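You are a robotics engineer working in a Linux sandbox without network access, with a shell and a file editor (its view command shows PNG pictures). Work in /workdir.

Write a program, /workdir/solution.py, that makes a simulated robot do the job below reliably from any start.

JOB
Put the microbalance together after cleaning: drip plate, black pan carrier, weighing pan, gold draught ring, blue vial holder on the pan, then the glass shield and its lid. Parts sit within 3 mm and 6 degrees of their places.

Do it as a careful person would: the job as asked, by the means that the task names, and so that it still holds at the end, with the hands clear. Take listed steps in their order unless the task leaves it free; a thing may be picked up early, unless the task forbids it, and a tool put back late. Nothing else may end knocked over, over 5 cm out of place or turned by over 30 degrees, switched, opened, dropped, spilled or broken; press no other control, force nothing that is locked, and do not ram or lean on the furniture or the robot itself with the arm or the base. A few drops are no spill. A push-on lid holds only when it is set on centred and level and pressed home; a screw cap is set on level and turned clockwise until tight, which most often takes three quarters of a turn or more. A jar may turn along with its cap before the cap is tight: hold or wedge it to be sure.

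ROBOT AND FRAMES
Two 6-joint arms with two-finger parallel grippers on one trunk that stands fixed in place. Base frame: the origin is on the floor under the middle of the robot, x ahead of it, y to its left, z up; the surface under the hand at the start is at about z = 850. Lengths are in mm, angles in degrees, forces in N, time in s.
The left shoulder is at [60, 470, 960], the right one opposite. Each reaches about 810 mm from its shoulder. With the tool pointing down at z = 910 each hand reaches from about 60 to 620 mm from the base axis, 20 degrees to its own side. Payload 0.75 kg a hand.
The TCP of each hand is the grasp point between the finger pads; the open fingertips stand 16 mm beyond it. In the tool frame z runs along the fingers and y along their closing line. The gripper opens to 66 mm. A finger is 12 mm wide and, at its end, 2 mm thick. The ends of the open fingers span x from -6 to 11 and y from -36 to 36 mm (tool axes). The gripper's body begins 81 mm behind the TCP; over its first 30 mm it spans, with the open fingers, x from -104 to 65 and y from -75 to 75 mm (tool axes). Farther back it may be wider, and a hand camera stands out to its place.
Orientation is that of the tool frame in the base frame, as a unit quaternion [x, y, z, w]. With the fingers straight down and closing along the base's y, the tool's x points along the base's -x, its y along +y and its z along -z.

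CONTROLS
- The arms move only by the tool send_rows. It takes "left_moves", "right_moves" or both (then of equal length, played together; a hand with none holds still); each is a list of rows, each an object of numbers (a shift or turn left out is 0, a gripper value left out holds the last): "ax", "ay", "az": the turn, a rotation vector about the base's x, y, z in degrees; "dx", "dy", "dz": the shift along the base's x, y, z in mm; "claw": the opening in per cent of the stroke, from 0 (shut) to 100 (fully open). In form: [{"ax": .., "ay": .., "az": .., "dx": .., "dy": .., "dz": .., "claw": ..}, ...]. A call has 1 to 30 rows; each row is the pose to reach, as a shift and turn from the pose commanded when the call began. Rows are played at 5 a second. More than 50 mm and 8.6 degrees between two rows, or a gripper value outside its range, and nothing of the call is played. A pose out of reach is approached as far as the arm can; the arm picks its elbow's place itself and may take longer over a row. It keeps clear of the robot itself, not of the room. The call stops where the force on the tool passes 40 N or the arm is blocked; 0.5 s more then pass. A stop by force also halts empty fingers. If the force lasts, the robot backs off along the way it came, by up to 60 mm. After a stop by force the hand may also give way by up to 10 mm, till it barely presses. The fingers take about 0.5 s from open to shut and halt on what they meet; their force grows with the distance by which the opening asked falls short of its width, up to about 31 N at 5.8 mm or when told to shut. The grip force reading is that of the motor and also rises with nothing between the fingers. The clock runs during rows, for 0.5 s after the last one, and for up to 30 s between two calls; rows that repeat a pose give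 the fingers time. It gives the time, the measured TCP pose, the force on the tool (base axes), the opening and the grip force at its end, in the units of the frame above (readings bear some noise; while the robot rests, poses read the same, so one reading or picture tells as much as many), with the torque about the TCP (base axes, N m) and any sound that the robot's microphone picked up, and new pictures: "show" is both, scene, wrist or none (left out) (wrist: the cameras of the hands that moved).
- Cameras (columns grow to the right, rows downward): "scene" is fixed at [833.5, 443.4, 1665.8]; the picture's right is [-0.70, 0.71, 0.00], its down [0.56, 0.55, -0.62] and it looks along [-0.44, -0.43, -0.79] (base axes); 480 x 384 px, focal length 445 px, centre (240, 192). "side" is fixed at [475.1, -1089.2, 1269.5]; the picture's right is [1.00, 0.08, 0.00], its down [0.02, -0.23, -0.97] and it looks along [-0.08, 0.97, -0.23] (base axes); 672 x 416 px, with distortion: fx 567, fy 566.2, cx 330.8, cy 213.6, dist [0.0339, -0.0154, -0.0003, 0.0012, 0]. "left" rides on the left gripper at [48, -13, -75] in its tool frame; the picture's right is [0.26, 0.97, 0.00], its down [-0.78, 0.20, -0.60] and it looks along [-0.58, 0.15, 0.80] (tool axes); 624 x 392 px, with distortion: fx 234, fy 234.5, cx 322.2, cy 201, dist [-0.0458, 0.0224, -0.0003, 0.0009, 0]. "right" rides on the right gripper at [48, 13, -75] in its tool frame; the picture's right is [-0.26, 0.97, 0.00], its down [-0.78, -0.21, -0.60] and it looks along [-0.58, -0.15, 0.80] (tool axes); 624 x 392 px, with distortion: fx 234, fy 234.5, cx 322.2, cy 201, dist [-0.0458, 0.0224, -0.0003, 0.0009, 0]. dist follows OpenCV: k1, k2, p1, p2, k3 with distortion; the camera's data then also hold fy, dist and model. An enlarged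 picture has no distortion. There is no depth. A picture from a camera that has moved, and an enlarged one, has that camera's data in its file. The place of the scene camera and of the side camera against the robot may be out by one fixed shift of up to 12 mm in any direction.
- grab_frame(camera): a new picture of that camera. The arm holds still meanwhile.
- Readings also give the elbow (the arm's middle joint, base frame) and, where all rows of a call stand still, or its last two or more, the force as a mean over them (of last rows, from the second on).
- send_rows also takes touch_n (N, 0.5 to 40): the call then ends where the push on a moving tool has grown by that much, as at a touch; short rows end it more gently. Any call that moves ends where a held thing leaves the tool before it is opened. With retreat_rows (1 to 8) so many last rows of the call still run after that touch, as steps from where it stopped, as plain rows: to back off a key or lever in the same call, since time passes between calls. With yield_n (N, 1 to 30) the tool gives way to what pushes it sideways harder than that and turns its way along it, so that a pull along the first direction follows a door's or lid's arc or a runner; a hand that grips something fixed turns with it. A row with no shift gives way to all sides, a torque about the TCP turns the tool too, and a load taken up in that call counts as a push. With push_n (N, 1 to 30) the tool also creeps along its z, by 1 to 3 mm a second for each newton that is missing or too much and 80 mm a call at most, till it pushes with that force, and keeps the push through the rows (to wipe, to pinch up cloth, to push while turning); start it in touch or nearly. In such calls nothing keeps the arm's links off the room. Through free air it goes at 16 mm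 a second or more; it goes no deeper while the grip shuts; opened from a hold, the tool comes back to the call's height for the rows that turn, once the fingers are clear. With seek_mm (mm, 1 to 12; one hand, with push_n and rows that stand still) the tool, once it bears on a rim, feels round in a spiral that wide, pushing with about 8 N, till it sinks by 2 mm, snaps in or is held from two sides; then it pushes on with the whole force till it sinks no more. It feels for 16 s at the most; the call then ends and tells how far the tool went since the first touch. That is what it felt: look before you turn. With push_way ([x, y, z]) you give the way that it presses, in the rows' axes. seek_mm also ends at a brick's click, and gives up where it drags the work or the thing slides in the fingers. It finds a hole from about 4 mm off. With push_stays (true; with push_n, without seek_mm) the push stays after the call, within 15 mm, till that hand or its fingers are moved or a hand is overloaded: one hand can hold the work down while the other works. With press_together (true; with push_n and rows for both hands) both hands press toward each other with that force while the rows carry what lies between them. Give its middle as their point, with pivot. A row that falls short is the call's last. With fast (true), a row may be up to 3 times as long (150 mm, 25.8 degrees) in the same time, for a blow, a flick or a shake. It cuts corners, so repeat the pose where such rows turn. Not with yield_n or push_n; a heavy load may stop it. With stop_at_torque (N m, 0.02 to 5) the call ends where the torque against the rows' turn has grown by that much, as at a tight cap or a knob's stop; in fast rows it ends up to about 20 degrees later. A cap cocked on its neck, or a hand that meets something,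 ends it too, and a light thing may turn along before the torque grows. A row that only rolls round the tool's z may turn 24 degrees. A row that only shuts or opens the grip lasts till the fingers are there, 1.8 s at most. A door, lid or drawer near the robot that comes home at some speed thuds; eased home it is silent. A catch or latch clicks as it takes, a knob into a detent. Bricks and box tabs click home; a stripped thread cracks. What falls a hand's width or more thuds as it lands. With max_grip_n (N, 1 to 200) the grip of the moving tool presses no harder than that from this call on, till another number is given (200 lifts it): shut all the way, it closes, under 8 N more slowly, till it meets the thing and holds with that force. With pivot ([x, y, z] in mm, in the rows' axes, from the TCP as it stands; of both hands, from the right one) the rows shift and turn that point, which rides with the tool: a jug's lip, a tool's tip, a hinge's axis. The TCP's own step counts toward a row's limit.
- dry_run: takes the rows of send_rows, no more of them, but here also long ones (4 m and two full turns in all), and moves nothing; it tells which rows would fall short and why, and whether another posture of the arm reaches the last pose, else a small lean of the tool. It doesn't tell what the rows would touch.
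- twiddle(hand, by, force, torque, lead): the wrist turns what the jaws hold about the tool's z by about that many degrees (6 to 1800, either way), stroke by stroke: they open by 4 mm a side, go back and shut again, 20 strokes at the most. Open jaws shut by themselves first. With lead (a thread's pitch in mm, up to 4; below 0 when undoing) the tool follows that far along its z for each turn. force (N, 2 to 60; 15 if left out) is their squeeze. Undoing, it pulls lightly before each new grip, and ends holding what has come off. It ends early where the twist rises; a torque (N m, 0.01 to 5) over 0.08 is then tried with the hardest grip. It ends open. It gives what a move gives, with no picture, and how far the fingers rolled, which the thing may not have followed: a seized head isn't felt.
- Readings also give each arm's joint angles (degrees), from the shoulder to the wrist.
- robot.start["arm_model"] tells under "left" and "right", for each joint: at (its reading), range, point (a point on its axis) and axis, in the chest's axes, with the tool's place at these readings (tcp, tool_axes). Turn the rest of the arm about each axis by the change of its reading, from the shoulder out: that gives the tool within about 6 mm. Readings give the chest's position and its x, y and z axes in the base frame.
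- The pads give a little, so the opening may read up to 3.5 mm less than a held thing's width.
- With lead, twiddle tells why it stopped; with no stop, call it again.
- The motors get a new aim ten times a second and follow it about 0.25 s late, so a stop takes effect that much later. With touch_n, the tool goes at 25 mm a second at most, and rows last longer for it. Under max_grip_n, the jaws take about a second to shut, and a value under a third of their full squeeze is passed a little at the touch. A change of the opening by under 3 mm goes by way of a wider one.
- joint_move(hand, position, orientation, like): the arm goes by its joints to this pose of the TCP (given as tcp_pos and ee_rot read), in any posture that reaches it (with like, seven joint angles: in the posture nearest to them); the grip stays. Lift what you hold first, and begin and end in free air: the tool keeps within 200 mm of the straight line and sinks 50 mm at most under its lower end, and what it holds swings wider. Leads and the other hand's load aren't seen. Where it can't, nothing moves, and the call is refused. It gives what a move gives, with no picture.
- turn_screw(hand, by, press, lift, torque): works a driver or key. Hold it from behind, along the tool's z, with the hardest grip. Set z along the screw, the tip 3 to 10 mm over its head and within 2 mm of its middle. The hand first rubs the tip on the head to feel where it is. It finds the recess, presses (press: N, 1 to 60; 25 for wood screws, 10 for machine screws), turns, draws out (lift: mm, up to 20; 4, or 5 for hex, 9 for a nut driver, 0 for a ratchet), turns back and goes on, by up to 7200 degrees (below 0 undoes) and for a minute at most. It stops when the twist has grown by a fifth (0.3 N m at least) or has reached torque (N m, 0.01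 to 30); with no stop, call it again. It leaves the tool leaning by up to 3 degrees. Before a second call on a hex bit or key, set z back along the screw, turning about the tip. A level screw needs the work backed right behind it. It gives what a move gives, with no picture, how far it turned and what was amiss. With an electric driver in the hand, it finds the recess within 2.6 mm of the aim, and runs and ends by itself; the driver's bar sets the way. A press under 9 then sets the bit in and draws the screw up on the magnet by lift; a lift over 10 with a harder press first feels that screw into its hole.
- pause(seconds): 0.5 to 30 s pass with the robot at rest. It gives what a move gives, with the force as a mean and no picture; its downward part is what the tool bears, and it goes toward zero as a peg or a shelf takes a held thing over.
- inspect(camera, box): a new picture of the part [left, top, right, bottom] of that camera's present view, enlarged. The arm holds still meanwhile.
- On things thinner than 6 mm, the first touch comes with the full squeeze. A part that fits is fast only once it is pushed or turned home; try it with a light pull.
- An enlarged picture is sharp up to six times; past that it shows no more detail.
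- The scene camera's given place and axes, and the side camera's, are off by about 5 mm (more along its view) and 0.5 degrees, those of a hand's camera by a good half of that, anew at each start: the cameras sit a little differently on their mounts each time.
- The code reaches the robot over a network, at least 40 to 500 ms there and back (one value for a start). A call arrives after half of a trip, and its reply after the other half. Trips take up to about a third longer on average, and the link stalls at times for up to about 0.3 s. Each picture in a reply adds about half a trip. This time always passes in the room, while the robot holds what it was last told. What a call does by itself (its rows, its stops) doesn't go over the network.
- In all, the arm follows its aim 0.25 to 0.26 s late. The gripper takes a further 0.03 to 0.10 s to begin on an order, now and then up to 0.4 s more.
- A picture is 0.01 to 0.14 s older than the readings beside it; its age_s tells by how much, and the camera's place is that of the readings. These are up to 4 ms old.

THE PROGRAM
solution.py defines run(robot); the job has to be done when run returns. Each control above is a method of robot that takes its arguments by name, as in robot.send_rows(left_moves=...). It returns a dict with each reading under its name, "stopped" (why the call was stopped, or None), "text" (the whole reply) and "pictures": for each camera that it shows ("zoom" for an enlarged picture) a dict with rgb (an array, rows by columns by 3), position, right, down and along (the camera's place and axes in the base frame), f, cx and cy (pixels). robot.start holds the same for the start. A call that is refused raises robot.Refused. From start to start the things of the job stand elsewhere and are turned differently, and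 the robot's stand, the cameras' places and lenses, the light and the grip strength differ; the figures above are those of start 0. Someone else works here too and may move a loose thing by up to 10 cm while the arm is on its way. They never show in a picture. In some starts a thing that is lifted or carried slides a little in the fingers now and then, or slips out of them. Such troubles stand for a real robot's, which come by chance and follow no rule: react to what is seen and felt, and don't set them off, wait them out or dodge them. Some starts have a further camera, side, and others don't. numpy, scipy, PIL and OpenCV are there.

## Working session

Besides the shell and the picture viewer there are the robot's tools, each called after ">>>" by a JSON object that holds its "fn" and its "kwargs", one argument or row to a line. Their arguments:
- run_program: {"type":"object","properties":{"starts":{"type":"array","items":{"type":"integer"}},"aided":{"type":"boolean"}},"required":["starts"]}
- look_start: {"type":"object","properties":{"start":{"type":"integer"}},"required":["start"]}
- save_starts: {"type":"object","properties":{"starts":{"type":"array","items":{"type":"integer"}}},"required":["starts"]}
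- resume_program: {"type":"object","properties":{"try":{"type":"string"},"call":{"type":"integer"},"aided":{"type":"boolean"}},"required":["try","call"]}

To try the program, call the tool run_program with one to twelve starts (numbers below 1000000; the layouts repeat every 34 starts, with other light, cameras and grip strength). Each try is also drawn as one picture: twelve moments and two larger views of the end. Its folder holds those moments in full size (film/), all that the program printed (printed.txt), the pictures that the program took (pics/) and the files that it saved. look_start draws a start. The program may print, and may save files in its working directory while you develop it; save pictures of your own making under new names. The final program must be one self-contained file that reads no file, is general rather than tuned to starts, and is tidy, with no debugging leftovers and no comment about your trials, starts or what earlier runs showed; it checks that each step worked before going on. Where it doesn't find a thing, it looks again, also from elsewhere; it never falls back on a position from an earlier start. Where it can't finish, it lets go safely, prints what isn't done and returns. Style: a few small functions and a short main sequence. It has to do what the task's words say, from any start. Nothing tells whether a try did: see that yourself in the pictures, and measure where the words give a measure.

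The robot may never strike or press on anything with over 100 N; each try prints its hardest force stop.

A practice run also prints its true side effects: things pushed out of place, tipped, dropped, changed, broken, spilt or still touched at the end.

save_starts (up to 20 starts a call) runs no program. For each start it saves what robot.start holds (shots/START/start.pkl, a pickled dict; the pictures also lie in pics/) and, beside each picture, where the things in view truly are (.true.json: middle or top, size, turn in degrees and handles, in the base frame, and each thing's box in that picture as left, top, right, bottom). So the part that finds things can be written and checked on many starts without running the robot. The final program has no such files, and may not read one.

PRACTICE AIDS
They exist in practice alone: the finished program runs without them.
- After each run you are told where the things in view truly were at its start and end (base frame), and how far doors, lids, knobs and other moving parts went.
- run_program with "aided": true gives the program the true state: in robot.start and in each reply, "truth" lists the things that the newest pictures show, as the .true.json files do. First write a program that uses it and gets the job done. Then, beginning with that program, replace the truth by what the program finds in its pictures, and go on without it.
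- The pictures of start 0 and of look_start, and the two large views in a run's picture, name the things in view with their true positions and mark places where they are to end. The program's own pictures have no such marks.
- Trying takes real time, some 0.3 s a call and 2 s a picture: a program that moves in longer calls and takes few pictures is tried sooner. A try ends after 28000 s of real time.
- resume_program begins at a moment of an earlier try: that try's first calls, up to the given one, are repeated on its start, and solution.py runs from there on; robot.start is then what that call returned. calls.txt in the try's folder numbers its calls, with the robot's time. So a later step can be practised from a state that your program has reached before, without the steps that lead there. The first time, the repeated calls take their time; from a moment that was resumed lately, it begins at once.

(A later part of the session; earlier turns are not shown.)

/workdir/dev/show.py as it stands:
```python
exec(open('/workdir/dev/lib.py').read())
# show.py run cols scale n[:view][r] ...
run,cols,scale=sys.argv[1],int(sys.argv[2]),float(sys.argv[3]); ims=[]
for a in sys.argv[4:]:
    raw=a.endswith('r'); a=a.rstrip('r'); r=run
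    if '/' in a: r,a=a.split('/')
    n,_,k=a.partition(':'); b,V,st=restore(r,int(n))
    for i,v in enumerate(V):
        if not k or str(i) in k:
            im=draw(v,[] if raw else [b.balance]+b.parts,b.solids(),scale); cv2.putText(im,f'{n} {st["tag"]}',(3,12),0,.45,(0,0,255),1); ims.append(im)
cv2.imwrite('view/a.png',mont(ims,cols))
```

>>> {"fn": "run_program", "kwargs": {
  "starts": [0,3,9,15,17,21,26,32],
  "aided": true
}}

```text
start 0: the program ran to its end; ended at 652 s after 345 calls; force stops 1, the hardest at 40 N; side effects: none; picture: runs/009_start0/film.png
truly, at the start (base frame, mm): drip plate middle [595.0, -114.0, 857.0], turned -144.0 degrees; pan carrier middle [322.0, 300.0, 862.0], turned 116.0 degrees; weighing pan middle [360.0, -23.0, 857.0], turned 88.0 degrees; draught ring middle [404.0, -178.0, 873.0], turned 69.0 degrees; vial holder middle [356.0, 50.0, 870.0], turned 85.0 degrees; glass shield middle [431.0, 239.0, 900.0], turned 111.0 degrees; shield lid middle [583.0, 318.0, 866.0], turned -129.0 degrees; microbalance middle [555.0, 90.0, 893.0], turned -90.0 degrees; cell light button middle [658.0, -110.0, 1140.0], slid to -0.0 (shut 0.0, open 2.0)
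truly, at the end (base frame, mm): drip plate middle [471.0, -162.0, 857.0], turned -127.0 degrees; pan carrier middle [583.0, 90.0, 930.0], turned 81.0 degrees; weighing pan middle [583.0, 91.0, 944.0], turned 127.0 degrees; draught ring middle [583.0, 90.0, 925.0], turned 109.0 degrees; vial holder middle [583.0, 92.0, 965.0], turned 120.0 degrees; glass shield middle [583.0, 90.0, 952.0], turned 90.0 degrees; shield lid middle [582.0, 91.0, 1011.0], turned 179.0 degrees; top drawer middle [519.0, -375.0, 736.0], slid to 0.0 (shut 0.0, open 475.0)
truly, parts that move: cell light button slides from 0 (shut) to 2 (open) mm: -0 at the start, -0 to -0 on the way, -0 at the end; top drawer slides from 0 (shut) to 475 (open) mm: 0 at the start, 0 to 0 on the way, 0 at the end; second drawer slides from 0 (shut) to 475 (open) mm: 0 at the start, 0 to 0 on the way, 0 at the end; tare key slides from 0 (shut) to 2 (open) mm: -0 at the start, -0 to -0 on the way, -0 at the end; scale power key slides from 0 (shut) to 2 (open) mm: -0 at the start, -0 to -0 on the way, -0 at the end
TROUBLE a move was stopped: stopped in row 24 (left hand): the force on the tool passed its limit at 40 N (the readings are from after the stop); the commanded pose is now the measured one
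TROUBLE the drip plate is not where it was
TROUBLE the hand does not hold the drip plate
TROUBLE the drip plate is not where it was
calls 345 pics 132 real 1165 cpu 55

start 3: the program ran to its end; ended at 346 s after 245 calls; force stops 0; side effects: none; picture: runs/009_start3/film.png
truly, at the start (base frame, mm): drip plate middle [489.0, -23.0, 857.0], turned -28.0 degrees; pan carrier middle [278.0, 63.0, 862.0], turned -169.0 degrees; weighing pan middle [265.0, 176.0, 857.0], turned -81.0 degrees; draught ring middle [354.0, 5.0, 873.0], turned -178.0 degrees; vial holder middle [343.0, 81.0, 870.0], turned -152.0 degrees; glass shield middle [323.0, 385.0, 900.0], turned -112.0 degrees; shield lid middle [479.0, 421.0, 866.0], turned -5.0 degrees; microbalance middle [455.0, 190.0, 893.0], turned -90.0 degrees
truly, at the end (base frame, mm): drip plate middle [483.0, 190.0, 909.0], turned 20.0 degrees; pan carrier middle [483.0, 190.0, 930.0], turned -141.0 degrees; weighing pan middle [483.0, 190.0, 944.0], turned -76.0 degrees; draught ring middle [483.0, 189.0, 928.0], turned -153.0 degrees; vial holder middle [483.0, 191.0, 965.0], turned -134.0 degrees; glass shield middle [482.0, 190.0, 952.0], turned -129.0 degrees; shield lid middle [482.0, 191.0, 1011.0], turned -33.0 degrees; microbalance middle [455.0, 190.0, 893.0], turned -90.0 degrees; top drawer middle [419.0, -275.0, 736.0], slid to 0.0 (shut 0.0, open 475.0); vortex mixer key middle [659.0, -385.0, 876.0], slid to -0.0 (shut 0.0, open 2.0)
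truly, parts that move: top drawer slides from 0 (shut) to 475 (open) mm: 0 at the start, 0 to 0 on the way, 0 at the end; vortex mixer key slides from 0 (shut) to 2 (open) mm: -0 at the start, -0 to -0 on the way, -0 at the end; cell light button slides from 0 (shut) to 2 (open) mm: -0 at the start, -0 to -0 on the way, -0 at the end; tare key slides from 0 (shut) to 2 (open) mm: -0 at the start, -0 to -0 on the way, -0 at the end; scale power key slides from 0 (shut) to 2 (open) mm: -0 at the start, -0 to -0 on the way, -0 at the end
calls 245 pics 90 real 759 cpu 52

start 9: the program ran to its end; ended at 362 s after 222 calls; force stops 0; side effects: none; picture: runs/009_start9/film.png
truly, at the start (base frame, mm): drip plate middle [501.0, -177.0, 857.0], turned -85.0 degrees; pan carrier middle [274.0, 28.0, 862.0], turned 80.0 degrees; weighing pan middle [463.0, -283.0, 857.0], turned 175.0 degrees; draught ring middle [263.0, -235.0, 873.0], turned 156.0 degrees; vial holder middle [328.0, -124.0, 870.0], turned 48.0 degrees; glass shield middle [303.0, 129.0, 900.0], turned 85.0 degrees; shield lid middle [454.0, 181.0, 866.0], turned -28.0 degrees; cell light button middle [558.0, -210.0, 1140.0], slid to -0.0 (shut 0.0, open 2.0); microbalance middle [455.0, -10.0, 893.0], turned -90.0 degrees; tube cap middle [715.0, -263.0, 967.0], turned -140.0 degrees; tube cap middle [715.0, -325.0, 967.0], turned -118.0 degrees; top drawer middle [419.0, -475.0, 736.0], slid to 0.0 (shut 0.0, open 475.0); empty tube middle [715.0, -263.0, 912.0], turned -140.0 degrees; empty tube middle [715.0, -325.0, 912.0], turned -118.0 degrees; test-tube rack middle [725.0, -315.0, 885.0], turned -90.0 degrees
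truly, at the end (base frame, mm): drip plate middle [483.0, -10.0, 909.0], turned -59.0 degrees; pan carrier middle [483.0, -10.0, 930.0], turned 76.0 degrees; weighing pan middle [483.0, -10.0, 944.0], turned -132.0 degrees; draught ring middle [483.0, -10.0, 928.0], turned -176.0 degrees; vial holder middle [483.0, -10.0, 965.0], turned 65.0 degrees; glass shield middle [352.0, 150.0, 898.0], turned 75.0 degrees; shield lid middle [455.0, 182.0, 866.0], turned -28.0 degrees; top drawer middle [419.0, -475.0, 736.0], slid to 0.0 (shut 0.0, open 475.0); cell light button middle [558.0, -210.0, 1140.0], slid to -0.0 (shut 0.0, open 2.0); vortex mixer key middle [659.0, -585.0, 876.0], slid to -0.0 (shut 0.0, open 2.0)
truly, parts that move: cell light button slides from 0 (shut) to 2 (open) mm: -0 at the start, -0 to -0 on the way, -0 at the end; top drawer slides from 0 (shut) to 475 (open) mm: 0 at the start, 0 to 0 on the way, 0 at the end; tare key slides from 0 (shut) to 2 (open) mm: -0 at the start, -0 to -0 on the way, -0 at the end; scale power key slides from 0 (shut) to 2 (open) mm: -0 at the start, -0 to -0 on the way, -0 at the end; vortex mixer key slides from 0 (shut) to 2 (open) mm: -0 at the start, -0 to -0 on the way, -0 at the end
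TROUBLE the hand does not hold the glass shield
TROUBLE a move was stopped: stopped in row 11 (right hand): the held thing left the tool; the commanded pose is now the measured one
calls 222 pics 88 real 721 cpu 47

start 15: the program ran to its end; ended at 615 s after 341 calls; force stops 0; side effects: mb shield is still touched; picture: runs/009_start15/film.png
truly, at the start (base frame, mm): drip plate middle [489.0, -163.0, 857.0], turned -104.0 degrees; pan carrier middle [356.0, 235.0, 862.0], turned 138.0 degrees; weighing pan middle [386.0, -142.0, 857.0], turned -166.0 degrees; draught ring middle [366.0, 65.0, 873.0], turned 162.0 degrees; vial holder middle [394.0, -66.0, 870.0], turned 179.0 degrees; glass shield middle [467.0, 174.0, 900.0], turned 84.0 degrees; shield lid middle [612.0, 177.0, 866.0], turned -18.0 degrees; microbalance middle [555.0, -10.0, 893.0], turned -90.0 degrees; cell light button middle [658.0, -210.0, 1140.0], slid to -0.0 (shut 0.0, open 2.0)
truly, at the end (base frame, mm): drip plate middle [583.0, -9.0, 909.0], turned -143.0 degrees; pan carrier middle [583.0, -10.0, 930.0], turned 104.0 degrees; weighing pan middle [582.0, -8.0, 945.0], turned 167.0 degrees; draught ring middle [581.0, -6.0, 930.0], turned -168.0 degrees; vial holder middle [581.0, -6.0, 965.0], turned 159.0 degrees; glass shield middle [566.0, 13.0, 972.0], turned 52.0 degrees; shield lid middle [612.0, 177.0, 866.0], turned -18.0 degrees; microbalance middle [555.0, -10.0, 893.0], turned -90.0 degrees; cell light button middle [658.0, -210.0, 1140.0], slid to -0.0 (shut 0.0, open 2.0); tube cap middle [815.0, -263.0, 967.0], turned -140.0 degrees; empty tube middle [815.0, -263.0, 912.0], turned -140.0 degrees; tare key middle [886.0, 67.0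, 832.0], slid to -0.0 (shut 0.0, open 2.0); tube cap middle [815.0, -326.0, 967.0], turned -118.0 degrees; empty tube middle [815.0, -326.0, 912.0], turned -118.0 degrees
truly, parts that move: cell light button slides from 0 (shut) to 2 (open) mm: -0 at the start, -0 to -0 on the way, -0 at the end; top drawer slides from 0 (shut) to 475 (open) mm: 0 at the start, 0 to 0 on the way, 0 at the end; tare key slides from 0 (shut) to 2 (open) mm: -0 at the start, -0 to -0 on the way, -0 at the end; scale power key slides from 0 (shut) to 2 (open) mm: -0 at the start, -0 to -0 on the way, -0 at the end; second drawer slides from 0 (shut) to 475 (open) mm: 0 at the start, 0 to 0 on the way, 0 at the end
TROUBLE the drip plate is not where it was
TROUBLE the weighing pan is not where it was
TROUBLE a move was stopped: stopped in row 8 (left hand): the held thing left the tool; the commanded pose is now the measured one
TROUBLE the draught ring is not where it was
TROUBLE the glass shield cannot be made out in the hand
calls 341 pics 127 real 1208 cpu 66

start 17: the program ran to its end; ended at 633 s after 351 calls; force stops 0; side effects: none; picture: runs/009_start17/film.png
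truly, at the start (base frame, mm): drip plate middle [556.0, -103.0, 857.0], turned -6.0 degrees; pan carrier middle [353.0, -102.0, 862.0], turned -78.0 degrees; weighing pan middle [445.0, -128.0, 857.0], turned 109.0 degrees; draught ring middle [431.0, -36.0, 873.0], turned 14.0 degrees; vial holder middle [345.0, 62.0, 870.0], turned -37.0 degrees; glass shield middle [403.0, 306.0, 900.0], turned 169.0 degrees; shield lid middle [531.0, 282.0, 866.0], turned -97.0 degrees; microbalance middle [555.0, 90.0, 893.0], turned -90.0 degrees; cell light button middle [658.0, -110.0, 1140.0], slid to -0.0 (shut 0.0, open 2.0)
truly, at the end (base frame, mm): drip plate middle [583.0, 90.0, 909.0], turned 3.0 degrees; pan carrier middle [583.0, 90.0, 930.0], turned -50.0 degrees; weighing pan middle [583.0, 89.0, 944.0], turned 150.0 degrees; draught ring middle [582.0, 91.0, 928.0], turned 33.0 degrees; vial holder middle [583.0, 89.0, 965.0], turned 13.0 degrees; glass shield middle [584.0, 89.0, 952.0], turned 145.0 degrees; shield lid middle [584.0, 89.0, 1011.0], turned -80.0 degrees; top drawer middle [519.0, -375.0, 736.0], slid to 0.0 (shut 0.0, open 475.0)
truly, parts that move: cell light button slides from 0 (shut) to 2 (open) mm: -0 at the start, -0 to -0 on the way, -0 at the end; top drawer slides from 0 (shut) to 475 (open) mm: 0 at the start, 0 to 0 on the way, 0 at the end; second drawer slides from 0 (shut) to 475 (open) mm: 0 at the start, 0 to 0 on the way, 0 at the end; scale power key slides from 0 (shut) to 2 (open) mm: -0 at the start, -0 to -0 on the way, -0 at the end; tare key slides from 0 (shut) to 2 (open) mm: -0 at the start, -0 to -0 on the way, -0 at the end
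TROUBLE the weighing pan is not where it was
calls 351 pics 124 real 1186 cpu 73

start 21: the program ran to its end; ended at 579 s after 369 calls; force stops 0; side effects: none; picture: runs/009_start21/film.png
truly, at the start (base frame, mm): drip plate middle [475.0, -163.0, 857.0], turned 14.0 degrees; pan carrier middle [380.0, -37.0, 862.0], turned 11.0 degrees; weighing pan middle [495.0, 224.0, 857.0], turned 167.0 degrees; draught ring middle [592.0, -51.0, 873.0], turned -1.0 degrees; vial holder middle [407.0, 154.0, 870.0], turned 172.0 degrees; glass shield middle [379.0, 263.0, 900.0], turned 108.0 degrees; shield lid middle [609.0, 335.0, 866.0], turned -154.0 degrees; microbalance middle [555.0, 90.0, 893.0], turned -90.0 degrees
truly, at the end (base frame, mm): drip plate middle [583.0, 90.0, 909.0], turned 40.0 degrees; pan carrier middle [583.0, 90.0, 930.0], turned 34.0 degrees; weighing pan middle [584.0, 90.0, 944.0], turned -121.0 degrees; draught ring middle [584.0, 90.0, 928.0], turned 36.0 degrees; vial holder middle [583.0, 90.0, 965.0], turned 135.0 degrees; glass shield middle [582.0, 90.0, 952.0], turned 133.0 degrees; shield lid middle [583.0, 90.0, 1011.0], turned 158.0 degrees
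truly, parts that move: cell light button slides from 0 (shut) to 2 (open) mm: -0 at the start, -0 to -0 on the way, -0 at the end; scale power key slides from 0 (shut) to 2 (open) mm: -0 at the start, -0 to -0 on the way, -0 at the end; tare key slides from 0 (shut) to 2 (open) mm: -0 at the start, -0 to -0 on the way, -0 at the end
TROUBLE the drip plate is not where it was
TROUBLE the hand does not hold the shield lid
calls 369 pics 135 real 1091 cpu 71

start 26: the program ran to its end; ended at 421 s after 298 calls; force stops 0; side effects: none; picture: runs/009_start26/film.png
truly, at the start (base frame, mm): drip plate middle [315.0, -164.0, 857.0], turned 89.0 degrees; pan carrier middle [352.0, 115.0, 862.0], turned 87.0 degrees; weighing pan middle [313.0, 24.0, 857.0], turned 51.0 degrees; draught ring middle [421.0, -122.0, 873.0], turned 57.0 degrees; vial holder middle [526.0, -97.0, 870.0], turned 145.0 degrees; glass shield middle [346.0, 262.0, 900.0], turned -75.0 degrees; shield lid middle [513.0, 241.0, 866.0], turned -169.0 degrees; microbalance middle [505.0, 40.0, 893.0], turned -90.0 degrees; cell light button middle [608.0, -160.0, 1140.0], slid to -0.0 (shut 0.0, open 2.0)
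truly, at the end (base frame, mm): drip plate middle [534.0, 40.0, 909.0], turned 103.0 degrees; pan carrier middle [533.0, 40.0, 930.0], turned 64.0 degrees; weighing pan middle [533.0, 40.0, 944.0], turned 54.0 degrees; draught ring middle [534.0, 39.0, 928.0], turned 73.0 degrees; vial holder middle [532.0, 40.0, 965.0], turned 125.0 degrees; glass shield middle [532.0, 40.0, 952.0], turned -98.0 degrees; shield lid middle [533.0, 40.0, 1011.0], turned 144.0 degrees
truly, parts that move: cell light button slides from 0 (shut) to 2 (open) mm: -0 at the start, -0 to -0 on the way, -0 at the end; top drawer slides from 0 (shut) to 475 (open) mm: 0 at the start, 0 to 0 on the way, 0 at the end; second drawer slides from 0 (shut) to 475 (open) mm: 0 at the start, 0 to 0 on the way, 0 at the end; tare key slides from 0 (shut) to 2 (open) mm: -0 at the start, -0 to -0 on the way, -0 at the end; scale power key slides from 0 (shut) to 2 (open) mm: -0 at the start, -0 to -0 on the way, -0 at the end; vortex mixer key slides from 0 (shut) to 2 (open) mm: -0 at the start, -0 to -0 on the way, -0 at the end; vortex cup slides from 0 (shut) to 3 (open) mm: -0 at the start, -0 to -0 on the way, -0 at the end
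TROUBLE the hand does not hold the drip plate
calls 298 pics 107 real 923 cpu 70

start 32: the program ran to its end; ended at 262 s after 149 calls; force stops 0; side effects: none; picture: runs/009_start32/film.png
truly, at the start (base frame, mm): drip plate middle [524.0, -40.0, 857.0], turned 92.0 degrees; pan carrier middle [607.0, -147.0, 862.0], turned -43.0 degrees; weighing pan middle [324.0, 78.0, 857.0], turned 33.0 degrees; draught ring middle [374.0, -28.0, 873.0], turned 87.0 degrees; vial holder middle [335.0, 169.0, 870.0], turned 97.0 degrees; glass shield middle [361.0, 275.0, 900.0], turned 179.0 degrees; shield lid middle [492.0, 248.0, 866.0], turned 92.0 degrees; microbalance middle [505.0, 90.0, 893.0], turned -90.0 degrees; cell light button middle [608.0, -110.0, 1140.0], slid to -0.0 (shut 0.0, open 2.0)
truly, at the end (base frame, mm): drip plate middle [533.0, 90.0, 909.0], turned 83.0 degrees; pan carrier middle [611.0, -137.0, 863.0], turned -27.0 degrees; weighing pan middle [324.0, 78.0, 857.0], turned 33.0 degrees; draught ring middle [374.0, -28.0, 873.0], turned 87.0 degrees; vial holder middle [335.0, 169.0, 870.0], turned 97.0 degrees; glass shield middle [361.0, 275.0, 900.0], turned 179.0 degrees; shield lid middle [492.0, 248.0, 866.0], turned 92.0 degrees; top drawer middle [469.0, -375.0, 736.0], slid to 0.0 (shut 0.0, open 475.0)
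truly, parts that move: cell light button slides from 0 (shut) to 2 (open) mm: -0 at the start, -0 to -0 on the way, -0 at the end; top drawer slides from 0 (shut) to 475 (open) mm: 0 at the start, 0 to 0 on the way, 0 at the end; tare key slides from 0 (shut) to 2 (open) mm: -0 at the start, -0 to -0 on the way, -0 at the end; scale power key slides from 0 (shut) to 2 (open) mm: -0 at the start, -0 to -0 on the way, -0 at the end
TROUBLE the hand does not hold the drip plate
TROUBLE the hand does not hold the drip plate
TROUBLE the pan carrier is not where it was
TROUBLE the pan carrier is not where it was
calls 149 pics 66 real 506 cpu 19
```

```bash
cd /workdir
for s in 0 9 15 17 21 26 32; do echo "=== $s"; grep -vE "shift|  left|travel" runs/009_start$s/trace.txt | grep -B2 -A3 -E "TROUBLE|BLOCKED|MOVED" | grep -v "^--" | grep -vE "after trouble|look.* trouble|STOPPED" | cut -c1-215; done
```

```text
=== 0
[40] plan drip plate left cost 1.2 1.2 to [583.1  90.1 902. ] tilt 30 [-51.4  62.9  37.5   8.8  50.6 -17.5] [-31.7  54.3  43.6  -2.7  52.2   5.4]
[43] TROUBLE a move was stopped: stopped in row 24 (left hand): the force on the tool passed its limit at 40 N (the readings are from after the stop); the commanded pose is now the measured one 12.5
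[47] MOVED drip plate [470.0, -68.0, 857.0] [481.0, -136.0, 857.0] 0
[55] TRUTH {'name': 'drip plate', 'centre': [481.0, -136.0, 857.0], 'size': [84.0, 84.0, 14.0], 'yaw': -130.0, 'tilt': 0, 'foot_top_z': [850.0, 864.0]}
[55] plan drip plate left cost 10.6 10.6 to [583.1  90.1 902. ] tilt 45 [-55.1  71.   28.1  17.   38.2 -24.2] [-27.4  50.3  57.4 -30.7  33.7  43.4]
[58] look10 sight_part plate:0.65/345 bias [ 4.1 11.5  6. ] [ 0.2  2.8 -0.8]
[59] MOVED drip plate [481.0, -136.0, 857.0] [477.0, -146.0, 857.0] 0
[60] look11 sight_part plate:0.05/904 bias [ 3.2 11.5  5.1] [ 0.5  2.6 -1. ]
[60] TROUBLE the drip plate is not where it was 13.2
[72] TRUTH {'name': 'drip plate', 'centre': [475.0, -148.0, 857.0], 'size': [84.0, 84.0, 14.0], 'yaw': -126.0, 'tilt': 0, 'foot_top_z': [850.0, 864.0]}
[77] look15 sight_part plate:0.69/981 bias [ 5.4 15.6  5.7] [ 0.   2.7 -0.7]
[86] grip drip plate 2.3 [27.7 31.6 10.1]
[86] TROUBLE the hand does not hold the drip plate 2.3
[98] TRUTH {'name': 'drip plate', 'centre': [473.0, -149.0, 857.0], 'size': [84.0, 84.0, 14.0], 'yaw': -128.0, 'tilt': 0, 'foot_top_z': [850.0, 864.0]}
[98] plan drip plate left cost 11.5 11.5 to [583.1  90.1 902. ] tilt 50 [-58.2  68.9  34.7  29.3  28.1 -36. ] [-43.1  45.8  68.3  58.3  34.3 -77.2]
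[100] MOVED drip plate [473.0, -149.0, 857.0] [471.0, -156.0, 857.0] 0
[101] look18 sight_part plate:0.57/404 bias [ 6.5 20.6  4.4] [ 0.1  2.6 -0.8]
[102] MOVED drip plate [471.0, -156.0, 857.0] [469.0, -162.0, 857.0] 0
[102] MOVED draught ring [402.0, -179.0, 873.0] [399.0, -181.0, 873.0] 0
[103] look19 sight_part plate:0.19/948 bias [ 6.9 21.8  3.2] [-0.4  2.9 -0. ]
[103] TROUBLE the drip plate is not where it was 13.2
[115] TRUTH {'name': 'drip plate', 'centre': [469.0, -162.0, 857.0], 'size': [84.0, 84.0, 14.0], 'yaw': -126.0, 'tilt': 0, 'foot_top_z': [850.0, 864.0]}
=== 9
[177] look33 sight_part shield:0.73/566 bias [ 1.5 -0.9 -0.1] [-0.5  0.3  1.5]
[187] grip glass shield 3.0 [-42.7  17.4  92.5]
[188] MOVED glass shield [304.0, 129.0, 900.0] [307.0, 127.0, 900.0] 0
[188] TROUBLE the hand does not hold the glass shield 0.0
[200] TRUTH {'name': 'glass shield', 'centre': [307.0, 127.0, 900.0], 'size': [96.0, 96.0, 100.0], 'yaw': 82.0, 'tilt': 0, 'foot_top_z': [850.0, 950.0]}
[208] grip glass shield 2.8 [-42.5  16.4  92.3]
[210] TROUBLE a move was stopped: stopped in row 11 (right hand): the held thing left the tool; the commanded pose is now the measured one 0.0
[222] TRUTH {'name': 'glass shield', 'centre': [352.0, 150.0, 898.0], 'size': [96.0, 96.0, 100.0], 'yaw': 75.0, 'tilt': 90, 'foot_top_z': [832.0, 964.0]}
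=== 15
[9] plan drip plate right cost 4.9 4.9 to [583.1 -10.  902. ] tilt 40 [ 48.8  40.   84.4 -50.1  35.   80.2] [ 41.9  58.4  39.8  13.5  43.4 -21.1]
[13] look2 sight_part plate:0.17/654 bias [-0.6  5.1  4.9] [ 1.6 -1.1 -2. ]
[13] TROUBLE the drip plate is not where it was 12.8
[26] TRUTH {'name': 'drip plate', 'centre': [489.0, -163.0, 857.0], 'size': [84.0, 84.0, 14.0], 'yaw': -104.0, 'tilt': 0, 'foot_top_z': [850.0, 864.0]}
[99] result pan carrier [ 0.5 -0.3 -0.3] 0.2
[99] plan weighing pan right cost 7.2 7.2 to [583.1 -10.  936.5] tilt 45 [ 31.5  29.4 106.1  68.9  30.7 -98.2] [39.5 57.7 37.1  3.4 43.3 -0.5]
[103] MOVED weighing pan [386.0, -142.0, 857.0] [376.0, -124.0, 858.0] 0
[104] look17 sight_part pan:0.07/529 bias [ 0.2 12.5 -8.5] [ 0.9 -4.  -2.8]
[104] TROUBLE the weighing pan is not where it was 62.1
[117] TRUTH {'name': 'weighing pan', 'centre': [374.0, -125.0, 857.0], 'size': [50.0, 50.0, 15.0], 'yaw': -164.0, 'tilt': 0, 'foot_top_z': [850.0, 865.0]}
[164] grip draught ring 61.7 [-0.1 -0.2 32.8]
[165] TROUBLE a move was stopped: stopped in row 8 (left hand): the held thing left the tool; the commanded pose is now the measured one 0.0
[177] TRUTH {'name': 'draught ring', 'centre': [367.0, 64.0, 873.0], 'size': [63.0, 63.0, 46.0], 'yaw': 164.0, 'tilt': 0, 'foot_top_z': [850.0, 896.0]}
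[177] plan draught ring right cost 8.0 8.0 to [583.1 -10.  904.5] tilt 45 [ 51.3  51.2  60.9  39.8  41.6 -60.7] [39.7 60.4 33.   2.9 45.6 -0.4]
[180] MOVED draught ring [367.0, 64.0, 873.0] [348.0, 108.0, 873.0] 0
[181] look30 sight_part ring:0.16/478 bias [ 5.4 10.7 -2.8] [ 3.5 -6.1 -1. ]
[181] TROUBLE the draught ring is not where it was 66.0
[194] TRUTH {'name': 'draught ring', 'centre': [349.0, 109.0, 873.0], 'size': [63.0, 63.0, 46.0], 'yaw': 148.0, 'tilt': 0, 'foot_top_z': [850.0, 896.0]}
[278] look45 sight_part shield:0.70/552 bias [-2.9 -5.3 -1.5] [ 0.2 -1.6  0.4]
[280] look46 sight_part shield:0.71/748 bias [-3.  -5.  -1.5] [ 0.1 -1.5  0.4]
[284] MOVED glass shield [467.0, 174.0, 900.0] [462.0, 173.0, 901.0] 1
[284] grip glass shield 3.6 [ -4.2 -47.4  92.5]
[289] look47 sight_load shield:0.68/492,0.65/599,0.72/606 balance:0.31/6,0.66/415,0.64/348 bias [ 1.4 -2.7  2. ] [-0.4  0.   1.2] part [ -5.2   4.6 101.7] lean 2.5 pad [  1.2 -46.3  95.2] tilt 45.6 roll 1.2 TRUE [ -
[303] look48 sight_load shield:0.70/447,0.66/694,0.81/715 balance:0.48/76,0.71/489,0.65/436 bias [ 1.1 -2.9  2.3] [-1.  -0.   0.7] part [-6.   7.5 71.7] lean 1.4 pad [  1.1 -46.2  95.2] tilt 45.0 roll 0.7 TRUE [-5.8
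[319] look49 sight_load shield:0.62/414,0.70/655,0.78/745 balance:0.50/50,0.68/437,0.64/426 bias [ 0.8 -3.   2.4] [-1.  -0.   0.5] part [ 0.1  0.5 58.4] lean 2.7 pad [  0.8 -46.2  95.4] tilt 43.2 roll 0.8 TRUE [ 0.4
[319] BLOCKED [0.1 0.5 6.4]
[323] look50 sight_load shield:0.58/468,0.64/636,0.78/727 balance:0.44/83,0.69/434,0.65/433 bias [ 0.3 -2.9  1.5] [-1.  -0.2  1. ] part [-0.8  0.7 60.4] lean 8.4 pad [  0.4 -46.3  95.8] tilt 34.5 roll 2.4 TRUE [-1.2
[338] look51 sight_load shield:0.12/515,0.09/446,0.06/652 balance:0.48/337,0.59/527,0.60/426 bias [ 0.4 -3.   1. ] [-1.9 -0.2  1. ] part [-33.8  35.6  66.3] lean 1.6 pad [  0.3 -46.2  96.6] tilt 37.0 roll 2.5 TRUE [
[338] TROUBLE the glass shield cannot be made out in the hand 2.6
=== 17
[8] look1 calibrate balance:0.69/389,0.69/414,0.74/199,0.52/337,0.57/468,0.57/590 plate:0.71/278,0.69/296,0.00/0,0.62/338,0.66/398,0.00/0 carrier:0.73/58,0.74/64,0.00/0,0.69/83,0.67/118,0.00/0 pan:0.70/133,0.70/143,
[8] plan drip plate right cost 20.2 100.9 to [400.1 132.2 850. ] tilt 35 [ 28.7  51.9  60.3  21.7  36.9 -36.6] [56.5 65.8 33.7  3.3 45.6 -5.7]
[10] MOVED drip plate [556.0, -103.0, 857.0] [557.0, -100.0, 857.0] 0
[11] look2 sight_part plate:0.66/524 bias [ 6.5 -1.8 -2.2] [ 1.1  0.7 -1.7]
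[13] look3 sight_part plate:0.69/847 bias [ 6.2 -2.7 -2.4] [ 1.1  0.6 -1.7]
[19] grip drip plate 0.9 [ 31.9 -25.6   9.9]
[128] result pan carrier [ 0.5 -0.1 -0.3] 0.1
[128] plan weighing pan right cost 16.0 107.7 to [343.1 -94.8 850. ] tilt 20 [42.2 36.9 82.2 -1.  40.   6.1] [53.6 29.7 94.  -1.2 35.3  6.4]
[131] MOVED weighing pan [445.0, -128.0, 857.0] [523.0, -190.0, 857.0] 0
[132] look20 sight_part pan:0.01/596 bias [ 2.2 -3.9 -0.8] [-0.1  1.2 -5.3]
[132] TROUBLE the weighing pan is not where it was 62.1
[144] TRUTH {'name': 'weighing pan', 'centre': [523.0, -190.0, 857.0], 'size': [50.0, 50.0, 15.0], 'yaw': 100.0, 'tilt': 0, 'foot_top_z': [850.0, 865.0]}
=== 21
[35] plan drip plate left cost 1.4 1.4 to [583.1  90.1 902. ] tilt 30 [-62.7  34.7  89.   23.5  30.7 -41.5] [-40.3  54.3  43.5   2.7  52.3  -5.4]
[40] look8 sight_part plate:0.12/658 bias [-0.2 -6.   3.4] [-0.6 -2.1 -0.2]
[40] TROUBLE the drip plate is not where it was 12.6
[52] TRUTH {'name': 'drip plate', 'centre': [359.0, 62.0, 857.0], 'size': [84.0, 84.0, 14.0], 'yaw': 34.0, 'tilt': 0, 'foot_top_z': [850.0, 864.0]}
[314] look53 sight_part lid:0.71/429 bias [ 1.7 -8.1 -7.8] [ 1.6 -1.7 -3.4]
[316] look54 sight_part lid:0.71/541 bias [ 2.5 -8.3 -7.6] [ 1.6 -1.6 -3.4]
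[321] MOVED shield lid [609.0, 335.0, 866.0] [553.0, 312.0, 866.0] 0
[322] MOVED shield lid [553.0, 312.0, 866.0] [548.0, 310.0, 866.0] 0
[325] grip shield lid 0.0 [-0.2 -1.3 22.7]
[325] TROUBLE the hand does not hold the shield lid 0.0
[337] TRUTH {'name': 'shield lid', 'centre': [548.0, 310.0, 866.0], 'size': [100.0, 100.0, 33.0], 'yaw': -156.0, 'tilt': 0, 'foot_top_z': [850.0, 883.0]}
=== 26
[13] look3 sight_part plate:0.70/886 bias [-1.6  1.1 -2.8] [ 0.9 -1.4 -3. ]
[17] grip drip plate 2.2 [38.4 13.9  9.4]
[17] TROUBLE the hand does not hold the drip plate 2.2
[21] MOVED drip plate [316.0, -166.0, 857.0] [310.0, -168.0, 857.0] 0
[29] TRUTH {'name': 'drip plate', 'centre': [310.0, -168.0, 857.0], 'size': [84.0, 84.0, 14.0], 'yaw': 90.0, 'tilt': 0, 'foot_top_z': [850.0, 864.0]}
[29] plan drip plate left cost 2.4 2.4 to [533.2  40.2 902. ] tilt 35 [-68.1  63.2  38.8  12.4  46.  -17.8] [-38.3  50.1  53.3  -1.8  43.    7.7]
[230] look39 sight_load shield:0.65/455,0.78/688,0.81/928 balance:0.35/105,0.69/420,0.62/459 bias [-2.  -0.  -3.7] [ 1.2 -1.9 -2.7] part [ 0.  -0.4 69.8] lean 0.5 pad [ -0.6 -46.5  91.6] tilt 30.2 roll -0.1 TRUE [-0
[247] look40 sight_load shield:0.64/425,0.79/682,0.80/887 balance:0.41/124,0.68/386,0.59/390 bias [-1.9  0.3 -3.7] [ 1.2 -1.8 -2.7] part [ 2.5 -0.2 58.4] lean 0.5 pad [ -0.6 -46.4  91.6] tilt 30.0 roll -0.4 TRUE [ 2
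[247] BLOCKED [ 2.5 -0.2  6.4]
[251] look41 sight_load shield:0.63/444,0.76/700,0.80/957 balance:0.38/98,0.74/386,0.65/442 bias [-2.   0.3 -3.7] [ 1.2 -1.8 -2.7] part [ 0.7 -1.2 64.9] lean 0.6 pad [ -0.5 -46.5  91.6] tilt 30.1 roll 0.0 TRUE [ 0.9
[263] look42 sight_load shield:0.65/362,0.80/599,0.84/786 balance:0.48/193,0.73/473,0.66/501 bias [-1.7  0.1 -4. ] [ 1.2 -1.7 -2.7] part [ 0.1  0.9 52. ] lean 0.0 pad [ -0.6 -46.5  91.7] tilt 30.3 roll -0.3 TRUE [ 0
[266] look43 released shield:0.69/449 bias [-2.6  0.2 -4.5] [ 1.5 -1.6 -2.7]
=== 32
[11] look2 sight_part plate:0.76/562 bias [ -4.  -10.4  -6.3] [-0.8 -2.4  1. ]
[13] look3 sight_part plate:0.81/920 bias [-2.8 -9.9 -5.9] [-0.9 -2.5  1. ]
[18] MOVED drip plate [524.0, -40.0, 857.0] [526.0, -43.0, 858.0] 1
[18] grip drip plate 2.2 [ 40.  -12.   10.5]
[18] TROUBLE the hand does not hold the drip plate 2.2
[30] TRUTH {'name': 'drip plate', 'centre': [526.0, -43.0, 857.0], 'size': [84.0, 84.0, 14.0], 'yaw': 94.0, 'tilt': 0, 'foot_top_z': [850.0, 864.0]}
[33] look6 sight_part plate:0.72/540 bias [ 1.1 -9.  -9.7] [ 0.7 -2.2  1.7]
[35] look7 sight_part plate:0.74/1036 bias [ 0.7 -8.4 -9.8] [ 0.7 -2.3  1.7]
[39] MOVED drip plate [526.0, -43.0, 857.0] [525.0, -46.0, 858.0] 1
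[39] grip drip plate 2.2 [-41.9   1.7   9.5]
[39] TROUBLE the hand does not hold the drip plate 2.2
[51] TRUTH {'name': 'drip plate', 'centre': [527.0, -46.0, 857.0], 'size': [84.0, 84.0, 14.0], 'yaw': 89.0, 'tilt': 0, 'foot_top_z': [850.0, 864.0]}
[80] look13 sight_load plate:0.25/400,0.67/985,0.68/897 balance:0.65/556,0.62/734,0.58/709 bias [-3.2 -3.9 -5.7] [-0.1 -2.5  3.8] part [ 0.3 -2.  71.5] lean 0.4 pad [ 1.8 40.8 11. ] tilt 48.7 roll 1.2 TRUE [ 0. -2. 
[95] look14 sight_load plate:0.62/397,0.66/1030,0.68/897 balance:0.68/597,0.62/840,0.57/704 bias [-3.1 -4.1 -6.2] [-0.1 -2.8  3.7] part [ 1.   2.1 63.9] lean 0.7 pad [ 1.2 40.6 10.4] tilt 48.4 roll 1.1 TRUE [ 1.1  2
[95] BLOCKED [ 1.   2.1 11.9]
[99] look15 sight_load plate:0.58/418,0.66/1015,0.67/892 balance:0.66/590,0.62/793,0.55/707 bias [-3.  -4.1 -6.1] [-0.1 -2.8  3.7] part [ 0.8 -1.3 64.7] lean 0.1 pad [ 1.4 40.5 10.5] tilt 48.5 roll 1.0 TRUE [ 1. -1.
[116] look16 sight_load plate:0.67/357,0.66/1002,0.71/813 balance:0.59/497,0.64/1011,0.57/720 bias [-3.  -4.6 -6. ] [-0.1 -2.5  3.8] part [ 0.2 -0.3 52.8] lean 0.3 pad [ 1.3 40.6 10.4] tilt 48.3 roll 1.0 TRUE [-0.  
[119] look17 released plate:0.81/798 bias [-3.1 -3.6 -6.4] [-0.2 -2.8  3.5]
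[119] plan pan carrier right cost 13.9 13.9 to [533.2  89.8 918. ] tilt 55 [ 40.2  52.8  67.  -65.6  34.   84.9] [50.2 63.  33.6 -1.3 31.1 -2.1]
[122] look18 sight_part carrier:0.18/256 bias [ 0.3 -5.5 -7.4] [-0.8  0.1  4.2]
[122] TROUBLE the pan carrier is not where it was 51.8
[134] TRUTH {'name': 'pan carrier', 'centre': [607.0, -147.0, 862.0], 'size': [38.0, 38.0, 24.0], 'yaw': -43.0, 'tilt': 0, 'foot_top_z': [850.0, 874.0]}
[134] plan pan carrier right cost 14.1 14.1 to [533.2  89.8 918. ] tilt 55 [ 40.8  53.5  67.  -71.7  34.8  89.9] [ 46.3  63.8  33.3  27.7  32.  -38.9]
[136] MOVED pan carrier [607.0, -147.0, 862.0] [609.0, -137.0, 864.0] 57
[137] look21 sight_part carrier:0.18/306 bias [ 4.2  1.8 -5.9] [-1.2 -0.4  4.4]
[137] TROUBLE the pan carrier is not where it was 51.8
[149] TRUTH {'name': 'pan carrier', 'centre': [611.0, -137.0, 863.0], 'size': [38.0, 38.0, 24.0], 'yaw': -27.0, 'tilt': 58, 'foot_top_z': [836.0, 891.0]}
```

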